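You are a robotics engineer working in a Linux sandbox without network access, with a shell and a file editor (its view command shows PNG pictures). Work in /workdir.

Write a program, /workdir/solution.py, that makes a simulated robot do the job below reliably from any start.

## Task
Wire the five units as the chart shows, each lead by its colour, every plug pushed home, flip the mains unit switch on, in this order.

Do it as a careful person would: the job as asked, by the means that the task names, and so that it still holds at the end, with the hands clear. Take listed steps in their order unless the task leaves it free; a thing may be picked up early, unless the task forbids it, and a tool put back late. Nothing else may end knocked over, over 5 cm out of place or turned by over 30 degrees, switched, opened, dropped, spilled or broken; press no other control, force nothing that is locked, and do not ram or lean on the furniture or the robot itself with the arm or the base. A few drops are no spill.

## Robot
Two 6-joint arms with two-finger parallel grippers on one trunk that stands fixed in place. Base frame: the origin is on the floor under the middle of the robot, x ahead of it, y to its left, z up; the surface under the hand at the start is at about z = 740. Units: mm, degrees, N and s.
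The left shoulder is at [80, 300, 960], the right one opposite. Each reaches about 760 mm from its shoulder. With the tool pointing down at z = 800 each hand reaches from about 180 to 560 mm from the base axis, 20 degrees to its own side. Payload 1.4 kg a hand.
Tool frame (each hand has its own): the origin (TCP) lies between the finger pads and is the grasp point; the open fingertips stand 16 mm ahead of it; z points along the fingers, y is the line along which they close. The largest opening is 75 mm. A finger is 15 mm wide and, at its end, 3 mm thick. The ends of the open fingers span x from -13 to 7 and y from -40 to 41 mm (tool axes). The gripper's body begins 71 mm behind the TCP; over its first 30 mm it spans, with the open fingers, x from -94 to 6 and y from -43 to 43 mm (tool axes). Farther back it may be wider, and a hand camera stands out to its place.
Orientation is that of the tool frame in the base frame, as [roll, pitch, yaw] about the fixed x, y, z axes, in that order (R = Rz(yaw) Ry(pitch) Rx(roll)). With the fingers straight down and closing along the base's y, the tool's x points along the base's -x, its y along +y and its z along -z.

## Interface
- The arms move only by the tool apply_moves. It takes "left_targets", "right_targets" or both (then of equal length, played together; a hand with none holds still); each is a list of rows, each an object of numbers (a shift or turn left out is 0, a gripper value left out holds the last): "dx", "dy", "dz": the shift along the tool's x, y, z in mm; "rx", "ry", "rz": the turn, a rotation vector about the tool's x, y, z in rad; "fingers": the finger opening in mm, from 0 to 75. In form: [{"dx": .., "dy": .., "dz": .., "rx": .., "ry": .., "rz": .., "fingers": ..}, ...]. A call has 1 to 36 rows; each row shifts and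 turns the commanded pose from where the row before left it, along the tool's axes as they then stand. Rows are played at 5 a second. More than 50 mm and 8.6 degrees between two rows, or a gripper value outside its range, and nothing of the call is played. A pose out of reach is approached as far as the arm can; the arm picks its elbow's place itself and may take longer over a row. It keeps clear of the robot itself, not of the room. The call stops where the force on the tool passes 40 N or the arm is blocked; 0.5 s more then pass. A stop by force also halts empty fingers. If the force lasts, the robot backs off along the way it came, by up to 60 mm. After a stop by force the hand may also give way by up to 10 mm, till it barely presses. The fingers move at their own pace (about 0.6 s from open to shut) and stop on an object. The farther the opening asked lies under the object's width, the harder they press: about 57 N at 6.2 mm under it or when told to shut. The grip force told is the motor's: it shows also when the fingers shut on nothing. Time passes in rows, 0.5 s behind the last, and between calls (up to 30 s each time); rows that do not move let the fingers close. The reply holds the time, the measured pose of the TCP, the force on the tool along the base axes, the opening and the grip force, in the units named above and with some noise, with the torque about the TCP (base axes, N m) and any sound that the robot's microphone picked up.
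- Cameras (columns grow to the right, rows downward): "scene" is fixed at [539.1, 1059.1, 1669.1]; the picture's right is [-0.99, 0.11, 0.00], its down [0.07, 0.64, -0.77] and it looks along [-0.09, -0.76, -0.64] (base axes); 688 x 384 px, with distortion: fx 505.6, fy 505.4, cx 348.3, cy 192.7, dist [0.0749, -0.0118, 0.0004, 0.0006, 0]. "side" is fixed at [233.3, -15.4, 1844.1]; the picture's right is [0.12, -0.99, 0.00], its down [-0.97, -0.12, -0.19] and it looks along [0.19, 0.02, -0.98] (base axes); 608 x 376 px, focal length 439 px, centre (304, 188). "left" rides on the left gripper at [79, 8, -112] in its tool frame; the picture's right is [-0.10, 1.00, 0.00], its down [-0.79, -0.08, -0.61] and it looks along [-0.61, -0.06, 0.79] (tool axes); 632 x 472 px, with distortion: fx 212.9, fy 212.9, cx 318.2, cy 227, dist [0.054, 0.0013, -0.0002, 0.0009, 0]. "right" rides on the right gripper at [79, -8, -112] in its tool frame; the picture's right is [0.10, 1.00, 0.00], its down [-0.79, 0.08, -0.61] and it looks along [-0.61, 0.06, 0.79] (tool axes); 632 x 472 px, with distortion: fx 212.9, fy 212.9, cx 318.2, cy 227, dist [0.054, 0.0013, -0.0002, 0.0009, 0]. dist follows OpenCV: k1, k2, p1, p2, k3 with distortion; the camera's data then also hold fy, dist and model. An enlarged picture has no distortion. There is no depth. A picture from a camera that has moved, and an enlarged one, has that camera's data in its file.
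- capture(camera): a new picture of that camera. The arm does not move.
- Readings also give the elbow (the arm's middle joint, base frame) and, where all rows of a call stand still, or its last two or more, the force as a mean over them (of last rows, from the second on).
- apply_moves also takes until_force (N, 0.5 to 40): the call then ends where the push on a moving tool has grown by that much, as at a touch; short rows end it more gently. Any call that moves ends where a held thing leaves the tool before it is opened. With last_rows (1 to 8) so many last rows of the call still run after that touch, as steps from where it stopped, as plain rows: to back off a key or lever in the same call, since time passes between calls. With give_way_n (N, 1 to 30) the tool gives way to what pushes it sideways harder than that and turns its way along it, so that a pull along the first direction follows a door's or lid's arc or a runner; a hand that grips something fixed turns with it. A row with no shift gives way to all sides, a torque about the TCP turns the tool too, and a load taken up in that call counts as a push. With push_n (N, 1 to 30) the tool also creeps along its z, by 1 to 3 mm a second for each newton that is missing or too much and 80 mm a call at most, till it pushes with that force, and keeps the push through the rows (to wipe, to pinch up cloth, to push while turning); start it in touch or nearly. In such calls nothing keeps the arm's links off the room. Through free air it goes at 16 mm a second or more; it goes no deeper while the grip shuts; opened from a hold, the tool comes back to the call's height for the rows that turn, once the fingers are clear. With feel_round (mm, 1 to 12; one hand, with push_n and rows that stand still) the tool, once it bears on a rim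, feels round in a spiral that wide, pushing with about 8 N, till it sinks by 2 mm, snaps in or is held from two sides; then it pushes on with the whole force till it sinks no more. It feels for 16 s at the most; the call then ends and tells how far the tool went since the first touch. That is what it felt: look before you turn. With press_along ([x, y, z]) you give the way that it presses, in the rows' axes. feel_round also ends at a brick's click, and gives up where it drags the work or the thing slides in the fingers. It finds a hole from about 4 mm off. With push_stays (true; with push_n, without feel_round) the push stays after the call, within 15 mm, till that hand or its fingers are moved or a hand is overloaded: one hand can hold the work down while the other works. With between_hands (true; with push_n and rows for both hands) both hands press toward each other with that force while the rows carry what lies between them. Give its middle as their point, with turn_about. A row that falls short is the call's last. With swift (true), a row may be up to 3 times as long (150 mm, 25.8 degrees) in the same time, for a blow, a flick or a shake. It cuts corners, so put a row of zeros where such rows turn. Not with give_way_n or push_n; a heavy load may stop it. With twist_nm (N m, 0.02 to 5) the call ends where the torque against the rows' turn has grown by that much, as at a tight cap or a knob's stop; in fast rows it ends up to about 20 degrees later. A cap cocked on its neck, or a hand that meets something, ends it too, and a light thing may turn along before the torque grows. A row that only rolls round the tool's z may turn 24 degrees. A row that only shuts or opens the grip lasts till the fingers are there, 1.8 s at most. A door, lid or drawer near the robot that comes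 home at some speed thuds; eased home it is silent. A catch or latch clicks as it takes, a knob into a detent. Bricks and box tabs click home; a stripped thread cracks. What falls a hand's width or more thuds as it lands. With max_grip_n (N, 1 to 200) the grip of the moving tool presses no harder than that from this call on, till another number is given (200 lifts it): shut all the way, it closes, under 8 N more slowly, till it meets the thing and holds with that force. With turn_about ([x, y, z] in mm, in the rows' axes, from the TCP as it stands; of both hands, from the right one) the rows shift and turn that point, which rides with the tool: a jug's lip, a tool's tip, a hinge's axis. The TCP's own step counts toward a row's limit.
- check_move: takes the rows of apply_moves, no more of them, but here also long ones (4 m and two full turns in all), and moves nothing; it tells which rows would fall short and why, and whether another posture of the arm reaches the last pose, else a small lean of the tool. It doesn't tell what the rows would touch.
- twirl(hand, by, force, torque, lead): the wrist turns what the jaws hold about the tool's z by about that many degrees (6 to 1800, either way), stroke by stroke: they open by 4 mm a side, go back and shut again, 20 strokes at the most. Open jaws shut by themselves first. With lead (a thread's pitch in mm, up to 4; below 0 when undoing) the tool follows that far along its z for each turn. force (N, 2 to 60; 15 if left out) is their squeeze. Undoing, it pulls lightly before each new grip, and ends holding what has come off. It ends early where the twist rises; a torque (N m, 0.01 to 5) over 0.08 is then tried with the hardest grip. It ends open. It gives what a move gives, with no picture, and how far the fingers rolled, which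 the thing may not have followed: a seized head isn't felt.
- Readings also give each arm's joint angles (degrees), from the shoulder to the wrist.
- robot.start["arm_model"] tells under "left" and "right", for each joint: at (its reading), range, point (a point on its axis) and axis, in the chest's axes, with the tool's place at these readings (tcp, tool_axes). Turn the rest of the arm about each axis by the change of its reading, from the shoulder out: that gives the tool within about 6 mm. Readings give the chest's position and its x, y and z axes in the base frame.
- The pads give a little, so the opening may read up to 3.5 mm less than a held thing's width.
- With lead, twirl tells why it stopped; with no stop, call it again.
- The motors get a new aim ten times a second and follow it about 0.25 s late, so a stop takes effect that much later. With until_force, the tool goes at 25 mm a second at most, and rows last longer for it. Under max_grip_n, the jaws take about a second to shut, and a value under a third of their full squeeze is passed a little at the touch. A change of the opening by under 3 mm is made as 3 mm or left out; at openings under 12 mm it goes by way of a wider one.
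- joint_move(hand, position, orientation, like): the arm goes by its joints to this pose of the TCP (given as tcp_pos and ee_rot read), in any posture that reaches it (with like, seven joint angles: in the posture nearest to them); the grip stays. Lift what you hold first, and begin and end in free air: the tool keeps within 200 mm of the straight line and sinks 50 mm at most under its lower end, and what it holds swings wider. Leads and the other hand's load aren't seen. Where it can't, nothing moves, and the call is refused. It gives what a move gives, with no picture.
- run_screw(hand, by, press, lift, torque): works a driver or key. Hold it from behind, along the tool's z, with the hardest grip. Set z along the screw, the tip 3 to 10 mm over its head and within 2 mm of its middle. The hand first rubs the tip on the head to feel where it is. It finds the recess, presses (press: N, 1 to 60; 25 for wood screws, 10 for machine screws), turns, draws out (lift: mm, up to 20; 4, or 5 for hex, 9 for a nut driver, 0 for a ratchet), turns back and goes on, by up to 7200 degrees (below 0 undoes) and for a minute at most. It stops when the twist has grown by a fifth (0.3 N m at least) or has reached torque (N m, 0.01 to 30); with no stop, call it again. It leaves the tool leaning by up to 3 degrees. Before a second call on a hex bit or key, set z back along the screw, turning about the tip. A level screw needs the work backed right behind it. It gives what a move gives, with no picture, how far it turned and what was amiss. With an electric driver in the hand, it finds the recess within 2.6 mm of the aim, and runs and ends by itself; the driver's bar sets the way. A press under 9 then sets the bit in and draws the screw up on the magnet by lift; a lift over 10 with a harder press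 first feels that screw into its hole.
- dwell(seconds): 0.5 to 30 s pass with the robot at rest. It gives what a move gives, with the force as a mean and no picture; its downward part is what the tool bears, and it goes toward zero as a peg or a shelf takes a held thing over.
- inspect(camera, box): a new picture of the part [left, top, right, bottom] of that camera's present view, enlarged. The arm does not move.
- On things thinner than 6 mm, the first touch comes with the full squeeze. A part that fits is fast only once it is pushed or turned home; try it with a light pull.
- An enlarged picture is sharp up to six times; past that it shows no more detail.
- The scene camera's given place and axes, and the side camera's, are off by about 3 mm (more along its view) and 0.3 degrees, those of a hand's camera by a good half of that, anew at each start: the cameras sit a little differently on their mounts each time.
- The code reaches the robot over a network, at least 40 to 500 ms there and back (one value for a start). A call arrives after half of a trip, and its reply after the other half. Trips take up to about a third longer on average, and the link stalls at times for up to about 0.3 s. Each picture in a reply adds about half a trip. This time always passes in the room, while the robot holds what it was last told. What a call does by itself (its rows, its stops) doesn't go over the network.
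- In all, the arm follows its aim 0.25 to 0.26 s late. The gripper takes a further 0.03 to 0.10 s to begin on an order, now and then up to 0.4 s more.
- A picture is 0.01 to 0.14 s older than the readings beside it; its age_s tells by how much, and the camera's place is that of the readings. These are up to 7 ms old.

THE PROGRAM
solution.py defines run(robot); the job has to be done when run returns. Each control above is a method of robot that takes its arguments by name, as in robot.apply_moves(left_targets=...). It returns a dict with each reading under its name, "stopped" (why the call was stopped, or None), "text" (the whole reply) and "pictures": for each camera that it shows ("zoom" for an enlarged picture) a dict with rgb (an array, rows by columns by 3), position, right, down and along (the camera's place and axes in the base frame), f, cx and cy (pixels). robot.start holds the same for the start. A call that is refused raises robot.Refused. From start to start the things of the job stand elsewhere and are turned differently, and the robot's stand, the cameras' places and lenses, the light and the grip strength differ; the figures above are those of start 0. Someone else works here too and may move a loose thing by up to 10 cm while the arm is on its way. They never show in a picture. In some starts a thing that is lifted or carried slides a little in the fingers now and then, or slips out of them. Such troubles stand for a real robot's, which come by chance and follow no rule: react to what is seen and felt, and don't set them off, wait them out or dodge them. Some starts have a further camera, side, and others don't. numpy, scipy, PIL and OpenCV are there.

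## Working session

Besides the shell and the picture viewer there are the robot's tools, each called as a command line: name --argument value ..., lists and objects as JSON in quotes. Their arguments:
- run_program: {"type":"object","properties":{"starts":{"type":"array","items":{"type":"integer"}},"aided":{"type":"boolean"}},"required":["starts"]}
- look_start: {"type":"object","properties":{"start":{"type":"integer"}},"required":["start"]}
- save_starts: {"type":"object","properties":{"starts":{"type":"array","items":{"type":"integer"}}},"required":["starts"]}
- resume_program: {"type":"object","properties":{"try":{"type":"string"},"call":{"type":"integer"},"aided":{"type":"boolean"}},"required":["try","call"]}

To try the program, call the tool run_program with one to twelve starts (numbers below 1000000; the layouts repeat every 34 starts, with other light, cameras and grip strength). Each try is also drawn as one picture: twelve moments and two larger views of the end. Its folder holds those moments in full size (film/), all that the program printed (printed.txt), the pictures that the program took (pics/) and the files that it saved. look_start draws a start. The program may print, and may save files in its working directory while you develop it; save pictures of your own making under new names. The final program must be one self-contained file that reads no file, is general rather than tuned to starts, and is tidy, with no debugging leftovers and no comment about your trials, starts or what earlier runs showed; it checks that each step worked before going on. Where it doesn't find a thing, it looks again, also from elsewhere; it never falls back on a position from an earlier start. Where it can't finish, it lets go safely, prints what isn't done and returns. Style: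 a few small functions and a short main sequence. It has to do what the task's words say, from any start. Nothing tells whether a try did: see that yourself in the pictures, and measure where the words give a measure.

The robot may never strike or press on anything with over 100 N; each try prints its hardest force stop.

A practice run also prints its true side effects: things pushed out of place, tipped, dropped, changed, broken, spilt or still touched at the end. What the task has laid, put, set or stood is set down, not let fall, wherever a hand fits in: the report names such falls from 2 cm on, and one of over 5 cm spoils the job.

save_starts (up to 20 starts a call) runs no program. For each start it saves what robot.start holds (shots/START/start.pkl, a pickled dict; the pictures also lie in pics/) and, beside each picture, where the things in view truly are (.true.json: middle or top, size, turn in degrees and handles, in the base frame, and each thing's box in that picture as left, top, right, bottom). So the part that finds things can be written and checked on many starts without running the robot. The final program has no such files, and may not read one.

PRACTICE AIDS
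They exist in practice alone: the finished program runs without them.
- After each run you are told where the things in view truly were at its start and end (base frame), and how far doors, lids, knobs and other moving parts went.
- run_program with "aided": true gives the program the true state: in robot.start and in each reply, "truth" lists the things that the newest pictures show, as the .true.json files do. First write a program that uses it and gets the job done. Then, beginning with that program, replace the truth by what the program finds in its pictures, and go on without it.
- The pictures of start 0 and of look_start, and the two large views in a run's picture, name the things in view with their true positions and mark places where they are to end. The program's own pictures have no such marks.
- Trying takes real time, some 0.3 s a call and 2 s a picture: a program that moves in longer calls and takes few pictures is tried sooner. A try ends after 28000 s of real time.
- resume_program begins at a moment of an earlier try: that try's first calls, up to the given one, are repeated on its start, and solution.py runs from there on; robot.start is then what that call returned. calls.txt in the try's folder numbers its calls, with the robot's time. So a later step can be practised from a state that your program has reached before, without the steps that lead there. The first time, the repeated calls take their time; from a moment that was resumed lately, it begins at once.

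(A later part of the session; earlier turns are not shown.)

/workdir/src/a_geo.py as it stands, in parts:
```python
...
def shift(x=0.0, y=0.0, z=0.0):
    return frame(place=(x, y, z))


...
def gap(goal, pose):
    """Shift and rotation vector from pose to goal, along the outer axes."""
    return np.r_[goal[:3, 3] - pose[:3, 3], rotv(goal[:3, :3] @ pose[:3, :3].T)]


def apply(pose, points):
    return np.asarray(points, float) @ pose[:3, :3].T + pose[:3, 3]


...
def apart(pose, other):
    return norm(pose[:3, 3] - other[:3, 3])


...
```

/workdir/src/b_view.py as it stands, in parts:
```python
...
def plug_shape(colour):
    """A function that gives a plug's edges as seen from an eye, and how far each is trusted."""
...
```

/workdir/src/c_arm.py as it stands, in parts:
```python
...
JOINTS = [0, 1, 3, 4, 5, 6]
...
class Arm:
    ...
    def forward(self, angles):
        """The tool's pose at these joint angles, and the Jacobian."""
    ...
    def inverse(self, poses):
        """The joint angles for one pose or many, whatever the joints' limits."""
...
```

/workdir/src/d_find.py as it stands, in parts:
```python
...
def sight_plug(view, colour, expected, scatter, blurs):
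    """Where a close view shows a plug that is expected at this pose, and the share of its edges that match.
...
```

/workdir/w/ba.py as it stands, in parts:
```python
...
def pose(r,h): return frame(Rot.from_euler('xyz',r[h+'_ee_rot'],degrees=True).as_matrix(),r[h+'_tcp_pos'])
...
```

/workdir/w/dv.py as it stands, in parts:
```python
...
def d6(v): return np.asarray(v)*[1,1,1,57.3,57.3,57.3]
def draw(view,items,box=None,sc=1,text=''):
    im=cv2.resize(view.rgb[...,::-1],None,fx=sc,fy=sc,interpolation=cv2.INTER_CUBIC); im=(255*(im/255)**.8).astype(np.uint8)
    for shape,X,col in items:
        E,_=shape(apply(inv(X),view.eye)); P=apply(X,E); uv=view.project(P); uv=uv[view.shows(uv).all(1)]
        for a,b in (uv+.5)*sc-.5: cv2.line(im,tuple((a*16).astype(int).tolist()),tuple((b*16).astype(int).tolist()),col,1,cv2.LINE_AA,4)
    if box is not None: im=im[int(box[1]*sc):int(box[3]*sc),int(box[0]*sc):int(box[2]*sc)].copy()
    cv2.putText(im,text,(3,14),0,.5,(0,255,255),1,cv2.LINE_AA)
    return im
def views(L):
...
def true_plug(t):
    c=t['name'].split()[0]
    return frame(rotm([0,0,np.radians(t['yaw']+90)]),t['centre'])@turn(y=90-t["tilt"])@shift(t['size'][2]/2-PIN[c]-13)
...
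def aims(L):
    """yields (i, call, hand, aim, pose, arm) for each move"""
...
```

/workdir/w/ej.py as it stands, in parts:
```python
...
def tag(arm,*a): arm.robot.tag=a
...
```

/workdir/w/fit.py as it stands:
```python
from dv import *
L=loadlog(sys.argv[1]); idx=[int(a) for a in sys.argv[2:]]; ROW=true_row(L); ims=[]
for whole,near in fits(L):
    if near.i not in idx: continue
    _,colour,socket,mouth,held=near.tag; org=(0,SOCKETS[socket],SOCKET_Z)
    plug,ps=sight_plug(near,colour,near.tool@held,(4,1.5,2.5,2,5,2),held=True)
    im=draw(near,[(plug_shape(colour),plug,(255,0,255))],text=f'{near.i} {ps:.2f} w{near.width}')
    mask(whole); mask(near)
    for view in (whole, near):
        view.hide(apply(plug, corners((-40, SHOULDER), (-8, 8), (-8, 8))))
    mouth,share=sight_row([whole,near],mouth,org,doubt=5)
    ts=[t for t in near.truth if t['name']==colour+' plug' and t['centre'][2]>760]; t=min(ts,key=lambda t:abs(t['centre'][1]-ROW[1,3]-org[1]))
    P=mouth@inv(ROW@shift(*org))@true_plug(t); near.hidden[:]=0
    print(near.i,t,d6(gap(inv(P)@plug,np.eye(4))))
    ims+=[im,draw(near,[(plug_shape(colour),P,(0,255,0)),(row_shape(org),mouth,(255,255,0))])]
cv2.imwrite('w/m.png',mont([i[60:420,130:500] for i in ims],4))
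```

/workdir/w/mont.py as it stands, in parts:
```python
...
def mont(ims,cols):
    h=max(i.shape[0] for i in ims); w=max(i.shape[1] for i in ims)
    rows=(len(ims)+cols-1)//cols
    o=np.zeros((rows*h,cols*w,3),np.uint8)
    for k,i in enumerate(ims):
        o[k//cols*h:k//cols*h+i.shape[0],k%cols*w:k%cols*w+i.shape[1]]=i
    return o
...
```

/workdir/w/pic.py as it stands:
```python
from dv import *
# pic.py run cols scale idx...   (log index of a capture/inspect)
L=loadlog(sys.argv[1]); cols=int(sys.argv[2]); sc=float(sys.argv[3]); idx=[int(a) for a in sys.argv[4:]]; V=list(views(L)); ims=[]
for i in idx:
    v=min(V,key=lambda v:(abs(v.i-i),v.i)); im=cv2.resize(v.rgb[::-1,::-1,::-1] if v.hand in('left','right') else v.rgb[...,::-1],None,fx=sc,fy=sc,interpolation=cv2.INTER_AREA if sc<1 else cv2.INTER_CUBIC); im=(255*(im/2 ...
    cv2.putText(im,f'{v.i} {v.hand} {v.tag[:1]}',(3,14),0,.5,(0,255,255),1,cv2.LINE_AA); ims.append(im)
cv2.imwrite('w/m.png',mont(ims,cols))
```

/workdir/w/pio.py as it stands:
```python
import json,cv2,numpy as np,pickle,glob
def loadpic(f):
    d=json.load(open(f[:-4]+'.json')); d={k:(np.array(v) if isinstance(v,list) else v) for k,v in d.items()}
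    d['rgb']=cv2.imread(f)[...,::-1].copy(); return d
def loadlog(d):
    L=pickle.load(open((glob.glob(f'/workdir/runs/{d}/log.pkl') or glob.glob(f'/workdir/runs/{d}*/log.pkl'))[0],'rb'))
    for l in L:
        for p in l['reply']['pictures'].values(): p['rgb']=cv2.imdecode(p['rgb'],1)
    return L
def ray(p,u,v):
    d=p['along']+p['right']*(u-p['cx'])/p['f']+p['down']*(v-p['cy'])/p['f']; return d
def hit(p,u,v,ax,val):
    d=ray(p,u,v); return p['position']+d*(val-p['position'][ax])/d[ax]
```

```bash
cd /workdir && cat > w/t.py <<'EOF'
from dv import *
X=[];Y=[]
for s in range(4):
    L=loadlog(f'016_start{s}')
    for i,l,arm in aims(L):
        q=arm.inverse(arm.pose); qr=np.radians(l['reply'][arm.hand+'_joint angles'])[JOINTS]
        bad=abs(q-qr).max()>.1
        if l['tag'][:1] in(('feel',),('push',)) and not arm.stopped and not bad:
            dq=arm.inverse(arm.aim)-q; J=arm.forward(q)[1]
            tau=-J.T@np.r_[arm.force,np.array(l['reply'][arm.hand+'_wrist_torque'])*1e3]
            X.append(dq*[arm.side,1,1,1,arm.side,arm.side]); Y.append(tau/1e3*[arm.side,1,1,1,arm.side,arm.side])
        if (bad and l['call']=='joint_move') or (s,i) in((3,365),(3,369),(3,508),(2,390),(1,258),(1,274)): print(s,i,l['tag'][:1],np.degrees(q).round(),np.degrees(qr).round(),np.degrees(arm.inverse(arm.aim)).round(),d6(gap(arm.aim,arm.pose)).round())
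X=np.array(X);Y=np.array(Y)
for j in range(6):
    A=np.c_[X[:,j],np.ones(len(X))]; c=np.linalg.lstsq(A,Y[:,j],rcond=None)[0]; print(j,c,(Y[:,j]-A@c).std(),Y[:,j].std())
print(np.c_[np.degrees(X[:12]),Y[:12]])
EOF
python3 w/t.py | cut -c1-330
```

```text
1 258 ('take',) [ 55.  58.  70.  21.  60. -42.] [ 55.  58.  70.  21.  60. -42.] [ 55.  61.  70.  21.  61. -42.] [ -2.  -7. -22.  -2.   1.  -0.]
1 274 ('take',) [ 56.  57.  74.  16.  63. -36.] [ 56.  57.  73.  16.  63. -36.] [ 56.  59.  74.  16.  64. -36.] [ -2.  -7. -24.  -2.   1.  -0.]
2 390 ('take',) [  30.   53.   75.   60.   58. -105.] [  30.   53.   75.   60.   58. -106.] [  29.   57.   76.   57.   57. -107.] [ -2.  -0. -30.  -1.   1.  -1.]
3 365 ('fit',) [ 51.  86.  18.  73. 143.  35.] [ 51.  86.  17.  74. 143.  35.] [ 52.  90.  14.  77. 152.  42.] [21. 18. -1. -5. -8. -3.]
3 369 ('feel',) [ 53.  74.  41.  65. 144.  39.] [ 53.  74.  41.  65. 144.  39.] [ 53.  89.  14.  80. 155.  49.] [ 48.  30.   6.  -2. -12.  -5.]
3 508 ('take',) [ 25.   0. 153.   8.  95.  16.] [ 25.   0. 153.   8.  95.  16.] [ 27.  14. 153.  -5.  98.  23.] [ 10.  10. -41.  -0.  -1.  -6.]
0 [72.54  0.01] 0.5502938997691964 1.585080847810766
1 [ 4.77 -1.07] 1.1375247248497162 1.1899185996957329
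2 [-0.24 -2.19] 2.2540463031479496 2.2542341628324896
3 [ 6.92 -0.52] 0.7424891922637011 1.2520238669195434
4 [5.24 0.08] 0.31046186597509057 0.46802826963514416
5 [0.04 0.01] 0.08366085985369942 0.08367494645501414
[[ -0.05  -0.13  -1.38  -2.67   0.39   0.32   0.5   -0.57  -1.51  -0.8   -0.2    0.06]
 [  0.19  -0.71  -1.39  -2.1    1.09   0.42  -0.3   -1.83  -1.88  -0.9    0.21  -0.02]
 [  0.06  -1.41  -2.58  -8.28   1.58   0.04   0.1   -2.49  -3.41  -1.79  -0.     0.06]
 [ -0.26  -1.82  -4.03 -14.87   2.24   0.46  -0.53  -2.21  -5.17  -2.78   0.17   0.03]
 [ -0.42  -1.96  -4.78 -17.39   2.89   0.08  -0.81  -2.42  -5.53  -3.02   0.32  -0.01]
 [ -0.34  -1.91  -4.58 -17.88   3.19  -0.05  -0.77  -3.86  -6.93  -3.66   0.34  -0.01]
 [  0.01  -0.05  -0.09   0.22  -0.17  -0.06  -0.09  -0.3    0.15   0.11  -0.01  -0.08]
 [ -0.01   0.03  -0.08   0.06  -0.    -0.01  -0.61  -0.21   0.19   0.1    0.17  -0.11]
 [ -0.37  -0.52  -1.07  -3.11  -0.83  -0.04   0.31  -0.57  -0.96  -0.54  -0.13   0.06]
 [ -0.23  -0.7   -0.96  -3.27  -0.27   0.15   0.36  -0.36  -1.39  -0.79  -0.13   0.04]
 [ -0.35  -1.19  -2.58  -9.11  -0.72   0.19  -0.14  -1.68  -3.65  -1.86   0.03   0.  ]
 [  0.05  -2.13  -4.23 -13.91   0.16   0.28   0.58  -2.81  -6.17  -3.1   -0.16   0.07]]
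```

```bash
cd /workdir && cat > w/t.py <<'EOF'
from dv import *
X=[];Y=[]
for s in range(3):
    L=loadlog(f'016_start{s}')
    for i,l,arm in aims(L):
        q=arm.inverse(arm.pose)
        if l['tag'][:1] in(('feel',),('push',),('fit',)) and not arm.stopped:
            dq=arm.inverse(arm.aim)-q; J=arm.forward(q)[1]
            tau=-J.T@np.r_[arm.force,np.array(l['reply'][arm.hand+'_wrist_torque'])*1e3]
            X.append(dq*[arm.side,1,1,1,arm.side,arm.side]); Y.append(tau/1e3*[arm.side,1,1,1,arm.side,arm.side])
X=np.array(X);Y=np.array(Y)
for j in range(6):
    A=np.c_[X[:,j],np.ones(len(X))]; c=np.linalg.lstsq(A,Y[:,j],rcond=None)[0]; print(j,c,(Y[:,j]-A@c).std(),Y[:,j].std())
EOF
python3 w/t.py; cat > w/hov.py <<'EOF'
from dv import *
ims=[]
for a in sys.argv[1:]:
  run,*idx=a.split(','); L=loadlog(run); idx=[int(i) for i in idx]
  for v in views(L):
    if v.tag[:1]==('hover',) and v.call=='inspect' and any(0<=v.i-i<6 for i in idx):
        _,colour,plug,grip=v.tag; e=shift(z=-5)@plug
        seen,share=sight_plug(v,colour,e,(10,10,5,5,3,8),(1.5,.9,.55,.3))
        ts=[true_plug(t) for t in v.truth or [] if t['name']==colour+' plug']; T=min(ts,key=lambda T:apart(T,plug)) if ts else seen
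        print(v.i,colour,round(share,2),'seen-true',d6(gap(seen,T)).round(1))
        ims.append(draw(v,[(plug_shape(colour),seen,(255,0,255))],sc=.6,text=f'{run} {v.i} {share:.2f}'))
cv2.imwrite('w/m.png',mont(ims,4))
EOF
python3 w/hov.py 016_start1,252,268,284 016_start2,242,256 016_start3,20,51,64,449,466,503,184
```

```text
0 [73.02 -0.01] 0.37995764433192003 1.2460244052702052
1 [70.8  -0.02] 0.6559726716621522 1.1189377387699957
2 [76.87  0.33] 0.9074021168551165 2.201643794821525
3 [10.48  0.03] 0.44503187173069464 1.2453605405436017
4 [ 8.97 -0.01] 0.14073443389099605 0.38277191759763124
5 [1.8 0. ] 0.07075120227352688 0.07127256776327544
256 blue 0.9 seen-true [ 1.7 10.1 11.   3.4 -2.5  3.1]
272 blue 0.84 seen-true [ 1.3 12.1 10.8 -0.1 -3.4  3.4]
288 blue 0.97 seen-true [ 1.4 10.  10.8  4.5 -2.5  3.1]
246 red 0.79 seen-true [  0.2 -14.    7.2  17.9  22.   -3.5]
260 red 0.86 seen-true [  0.4 -14.4  -0.7 -18.1  17.8 175.7]
24 yellow 0.43 seen-true [ -24.2 -100.7   -1.5   -5.9   -1.   -14.6]
54 yellow 0.45 seen-true [-14.1 -94.4  -6.4  -6.2   0.9 -14.8]
67 yellow 0.95 seen-true [ 6.9 -0.3 -2.1 -1.1 -5.2  5. ]
187 white 0.82 seen-true [ -0.9  -5.5   2.5   3.6 -13.7   5. ]
452 green 0.77 seen-true [  1.8  -4.3   4.9 -25.3  12.4 -17. ]
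469 green 0.67 seen-true [  2.2  -8.4 -14.2  -0.1   3.1 177.6]
507 red 0.96 seen-true [ 2.8  7.2  2.4 -9.8 -7.1 -3.5]
```

View /workdir/w/m.png

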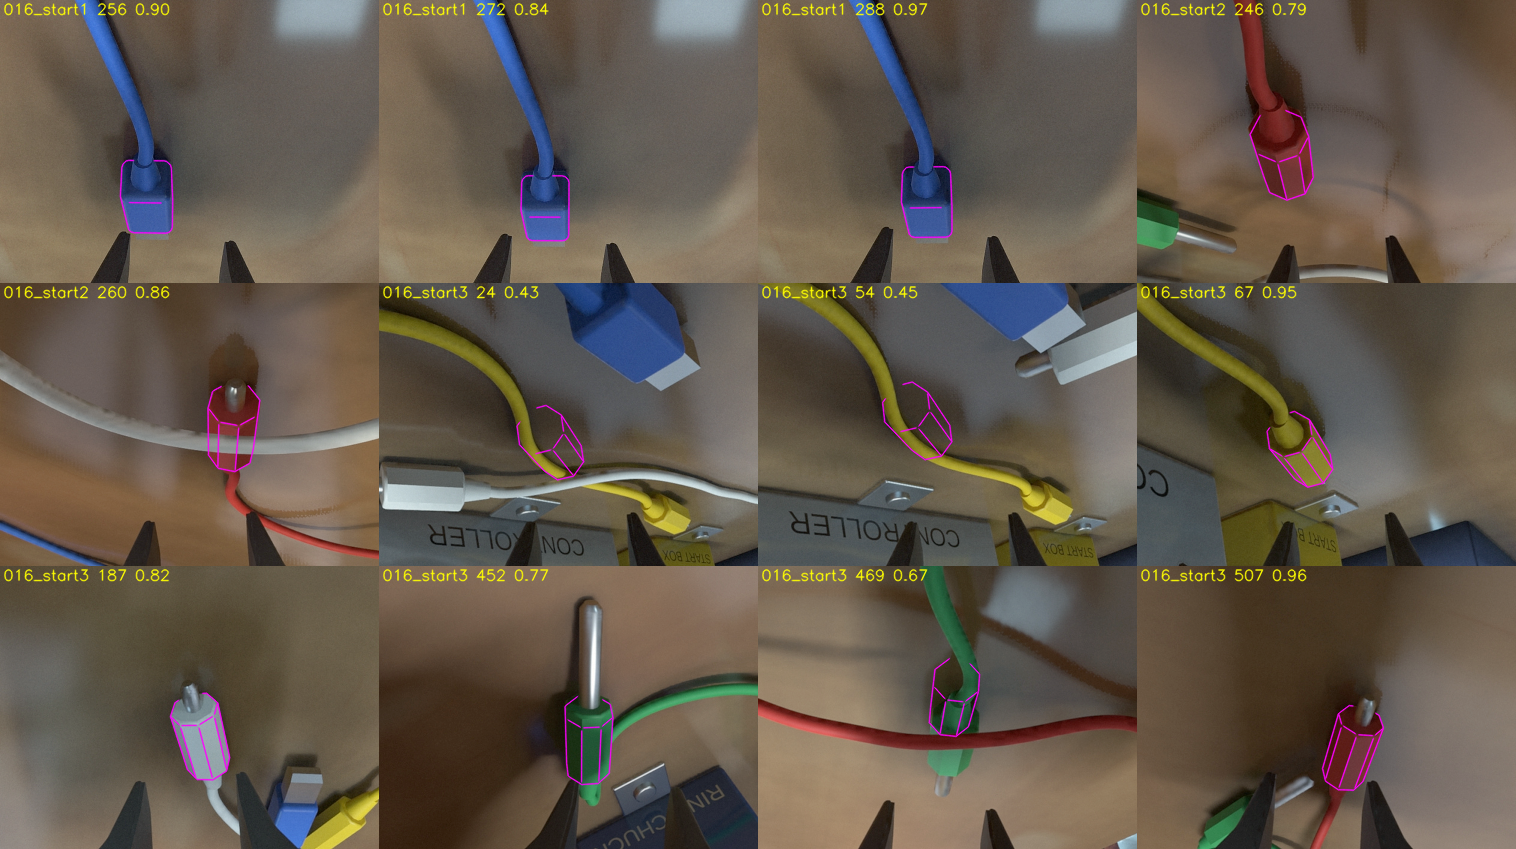

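```bash
cd /workdir && cat > w/t.py <<'EOF'
from dv import *
for s in range(4):
    L=loadlog(f'016_start{s}')
    for i,l,arm in aims(L):
        if l['tag'][:1]==('take',) and len(l['args'].get(arm.hand+'_targets',[]))>5 and not (s==2 and i>300):
            g=d6(gap(arm.aim,arm.pose))
            if g[2]<-14 or s==0: print(s,i,arm.hand,arm.pose[:3,3],g.round(),arm.force,np.degrees(arm.inverse(arm.pose)).round(),'tips z',apply(arm.pose,(0,0,16))[2].round(1))
EOF
python3 w/t.py; grep -n "" runs/016_start3/calls.txt | sed -n '508,509p' | cut -c1-200; python3 w/pic.py 016_start1 3 .8 256 272 288;  ls runs/016_start1/film
```

```text
0 18 left [454.6 117.5 756. ] [ -2.   1. -13.   0.   1.  -0.] [-2.3  1.3  7.3] [ 16.  42. 107.  13.  54. -61.] tips z 743.8
0 53 left [390.6 365.2 753.3] [ -4.   0. -12.  -0.   0.   0.] [-1.3 -1.7  8.6] [  1.  38. 114.  36. 130. 102.] tips z 741.1
0 87 right [ 458.2 -279.7  756.7] [ -3.  -1. -11.   0.   1.  -0.] [-0.3 -0.3  5. ] [ 13.  48.  93.  48. 129. 105.] tips z 744.5
0 125 right [420.8 -86.7 755.1] [ -2.  -1. -10.  -0.   0.  -0.] [-0.8 -2.2  6.5] [ 22.  38. 115.   4.  56. -52.] tips z 742.9
0 159 left [433.1 384.  752.2] [ -3.  -1. -13.  -0.   1.   0.] [-0.3 -1.1  6.9] [ -2.  39. 112.  24. 130.  82.] tips z 740.0
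0 191 left [404.6  74.8 752.1] [ -2.   1. -14.   0.   1.   0.] [-5.5  3.5 10.8] [ 32.  33. 131. -24.  84.  -7.] tips z 740.0
0 226 right [409.   23.9 756.8] [ -3.  -2. -11.  -0.   1.  -0.] [-0.7 -0.9  4.4] [ 39.  41. 111. -10.  75. -19.] tips z 744.7
0 259 left [ 325.2 -124.2  760.2] [ -3.   2. -14.   1.   1.  -0.] [0.3 0.2 4.2] [ 50.  54.  80.  30.  52. -68.] tips z 748.0
0 291 left [290.3 -43.3 755.7] [ -1.  -0. -13.   0.   0.  -0.] [-1.5  5.9 11.4] [ 51.  33. 126. -15.  69. -26.] tips z 743.5
0 325 right [283.6 157.  762.9] [ -1.  -3. -10.  -1.   0.   0.] [ 0.3 -0.5  2.7] [ 62.  59.  66.  43.  74. -54.] tips z 747.9
0 343 left [332.3 107.8 752.1] [ -1.   3. -14.   0.   1.   0.] [-3.  -0.3 11.3] [ 48.  32. 126.  17. 130.  82.] tips z 739.9
0 365 left [435.1 142.6 753.7] [ -4.   2. -12.   0.   1.  -0.] [-2.8 -0.7  7. ] [ 31.  35. 123.  -7. 120.  43.] tips z 741.6
1 257 right [335.8 193.7 776.7] [ -2.  -4. -22.  -1.   1.  -0.] [-1.2 -1.   3.7] [ 55.  58.  70.  22.  61. -42.] tips z 764.6
1 273 right [337.1 193.7 777.2] [ -3.  -4. -24.  -1.   1.  -0.] [1.9 1.  3.9] [ 56.  57.  73.  17.  64. -36.] tips z 765.2
2 261 left [419.1  38.5 777.3] [ -6.   1. -32.  -1.   1.  -1.] [-4.2  0.5 11.2] [  29.   53.   74.   60.   58. -106.] tips z 763.8
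2 277 left [416.8  41.3 777.3] [ -3.  -2. -31.  -1.   1.  -1.] [-4.8  0.  11.3] [  29.   54.   74.   62.   59. -107.] tips z 763.8
2 293 left [416.9  38.7 776.9] [ -4.  -1. -32.  -1.   1.  -1.] [-5.5  1.3 10.9] [  30.   53.   74.   60.   58. -106.] tips z 763.4
3 68 left [494.3 244.5 765.2] [  1.  -1. -22.  -1.  -0.   0.] [-4.1 -1.   8. ] [ 17.  53.  81.  53. 130.  99.] tips z 753.0
3 470 right [ 320.9 -105.   757.3] [  0.  -1. -26.  -2.  -1.   1.] [-5.8 -9.3 25.4] [ 23.  29. 131.  10.  48. -73.] tips z 745.5
3 508 right [ 262.  -209.3  790.5] [ 10.  10. -41.  -0.  -1.  -6.] [-2.3 -3.1  2.1] [ 25.   0. 153.   8.  95.  16.] tips z 775.4
3 524 right [ 280.  -191.6  793.1] [ -9.  -6. -44.  -0.   0.   3.] [0.7 2.7 1.8] [ 28.   4. 148.  10.  99.  26.] tips z 778.1
3 540 right [ 278.1 -194.2  792.3] [ -9.  -4. -42.   0.  -0.   3.] [1.2 1.  1.6] [ 28.   4. 148.  10.  99.  26.] tips z 777.3
508:508 1085.5 s apply_moves
509:509 1086.9 s apply_moves
00_0s.png
01_23s.png
02_65s.png
03_90s.png
04_121s.png
05_176s.png
06_223s.png
07_314s.png
08_399s.png
09_498s.png
10_687s.png
11_740s.png
```

```bash
cd /workdir && awk '$1>=265 && $1<=294' runs/016_start3/printed.txt | cut -c1-170; echo; awk '$1>=14 && $1<=40' runs/016_start0/printed.txt | grep -v survey| cut -c1-170; python3 w/fit.py 016_start3 281 293 | cut -c1-10
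```

```text
265 t540 survey  ~y(440,270|130 1.13) g(512,-84|80 1.51 !-9,-24,0|180) ~g(466,-268|160 1.41) ~w(248,-554|-70 1.22) r(378,-52|70 1.59) r(290,-308|-110 1.57) b(356,-174|-10
265 t540 == blue [ 356. -174.] -100 PULSE left [  0. -40.   0.] 
269 t550 hover 1.0 [ -4.62 -11.9   11.02  -3.32   1.89   6.98]
271 t557 take [ 1.51 -1.76 -0.63 -0.62 -0.35 -0.01] 14.1
272 t557 held 0.95 [-3.3  1.1 -0.7 -1.3 -3.3  0.4]
274 t567   settle [-0.7  1.8 -1.3  0.3  0.2  0.1]
276 t567 fit 0.89 0.86 tip [-23.8   9.8 -10.1   7.2   2.2  -3.5] dheld [ 0.3 -0.7  0.4  0.7 -0.3  0. ] [([481.0, -55.0, 769.0], -94.0, 89)]
277 t573   settle [-0.9 -0.5 -2.7 -0.   0.1 -0.3]
279 t573 fit 0.87 0.84 tip [-7.7 -1.1 -5.3 -0.2  2.2  0. ] dheld [-0.1  0.3  0.  -0.2 -0.1  0.1] [([497.0, -67.0, 773.0], -90.0, 91)]
280 t579   feel 3 1.9 [ 2.6  1.9  0.7 -0.  -0.5  0.4] [-4.8  2.3 -0.1] 
281 t583   feel 3 2.4 [ 3.1  1.9  1.1  0.3 -0.3  0.2] [-2.9 -0.3 -0.4] 
282 t586   feel 8 4.3 [ 6.2  3.2  2.2  0.3 -0.6  0.8] [-5.9 -0.8  0.9] 
283 t588   feel 13 6.5 [ 9.7  4.4  2.8  0.2 -0.8  1.1] [-14.7   2.5   0.3] 
284 t591   push 18 -2.2 [ 1.5  0.7  0.6 -0.2 -0.   0.1] [-12.8   0.3   1.5] [-0.23, 0.12, -0.03]  
285 t593   push 23 -1.8 [ 1.9  0.8  0.3 -0.4 -0.1  0.5] [-17.6   4.9   0.3] [-0.2, 0.19, -0.04]  
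286 t597   push 27 -0.7 [ 3.   1.   0.5 -0.9 -0.3  0.9] [-14.7   0.3   1.6] [-0.19, 0.2, 0.03]  
287 t600   push 30 -0.2 [ 3.5  0.8  0.7 -1.2 -0.5  1.1] [-13.3  -1.7   1.8] [-0.04, 0.31, 0.03]  
288 t603   push 30 -0.1 [ 3.6  0.5  0.8 -1.5 -0.7  1.2] [-15.9   1.3   1.1] [-0.03, 0.25, 0.09]  
289 t607   push 32 0.1 [ 3.8  0.4  0.8 -1.8 -0.9  1.7] [-15.9   0.7   0.8] [-0.13, 0.22, 0.05]  
293 t610 fit 0.87 0.84 tip [ 7.9  0.5  0.9 -0.9 -1.4  2.4] dheld [-0.3 -0.1  0.1  0.7  0.1  0.1] [([512.0, -67.0, 779.0], -88.0, 93)]
293 t610 NO SNAP

14 t10 == yellow [448. 112.] -80 START left [  0. -40.   0.] 
17 t17 hover 0.9 [ 5.87 -5.69 -2.49 -1.93  1.09 -3.25]
19 t24 take [ 2.12 -0.51  1.87 -0.32 -0.73  0.11] 13.0
20 t24 held 0.84 [-0.6  0.3 -2.7  0.3 -1.6 -0.3]
22 t34   settle [-4.1  1.1 -3.5  0.1  0.6  0.1]
24 t34 fit 0.79 0.93 tip [-34.6   5.7   0.9  -0.3   2.7   2.5] dheld [ 0.4  0.4  0.3 -0.8  0.3  0.1] [([466.0, 239.0, 779.0], -88.0, 90)]
25 t40   settle [ 1.1 -1.   0.7  0.  -0.2 -0.3]
27 t40 fit 0.8 0.94 tip [-4.3 -0.5 -0.3 -0.5 -0.6  0. ] dheld [ 0.2  0.7  0.4 -0.4 -0.2  0.3] [([496.0, 234.0, 778.0], -90.0, 93)]
28 t44   feel 3 2.7 [ 3.4  1.   3.6  0.  -1.2  0.1] [-3.7  1.7  0.3] 
29 t48   feel 3 5.6 [ 6.3  0.9  0.4 -0.4 -1.1 -0.2] [-2.3 -0.2 -3.4] 
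30 t50   feel 8 9.3 [11.3  2.1  1.5 -0.5 -1.4  0.3] [-5.8  1.1 -3. ] 
31 t53   feel 13 11.3 [14.5  2.4  2.5 -0.1 -1.3 -0.1] [-13.    0.7   0.4] 
32 t55   push 18 -2.6 [ 1.1  0.4  0.  -0.5 -0.6 -0.4] [-13.7   0.2   0.5] [-0.03, 0.27, -0.04]  
33 t58   push 23 -2.3 [ 1.4  0.7  0.  -1.3 -0.8 -0.7] [-15.2   0.5  -2.3] [-0.05, 0.24, -0.04]  
34 t59   push 27 -2.3 [-2.3  0.  -0.5 -2.2  0.9 -0.9] [ 1.4 -1.3 -5. ] [0.02, 0.23, 0.06]  nd): the arm was blocked; the comma
35 t62   push 30 2.1 [ 2.1 -0.1  0.9 -2.6 -0.8 -1.1] [-3.2 -1.  -2.7] [0.05, -0.27, 0.24] heard: snap and): the arm was blocked; the comm
39 t64 slid 0.5375544944525221 0.7770068734541706
39 t64 fit 0.78 0.94 tip [17.2 -0.4 -1.2 -1.1  3.3 -1.4] dheld [ 0.9 -0.3 -1.7  1.4  6.1 -0.3] [([517.0, 234.0, 781.0], -91.0, 88)]
39 t64 HOMETraceback (most recent call last):
  File "/workdir/w/fit.py", line 6, in <module>
    plug,ps=sight_plug(near,colour,near.tool@held,(4,1.5,2.5,2,5,2),held=True)
            ~~~~~~~~~~^^^^^^^^^^^^^^^^^^^^^^^^^^^^^^^^^^^^^^^^^^^^^^^^^^^^^^^^
TypeError: sight_plug() got an unexpected keyword argument 'held'
```

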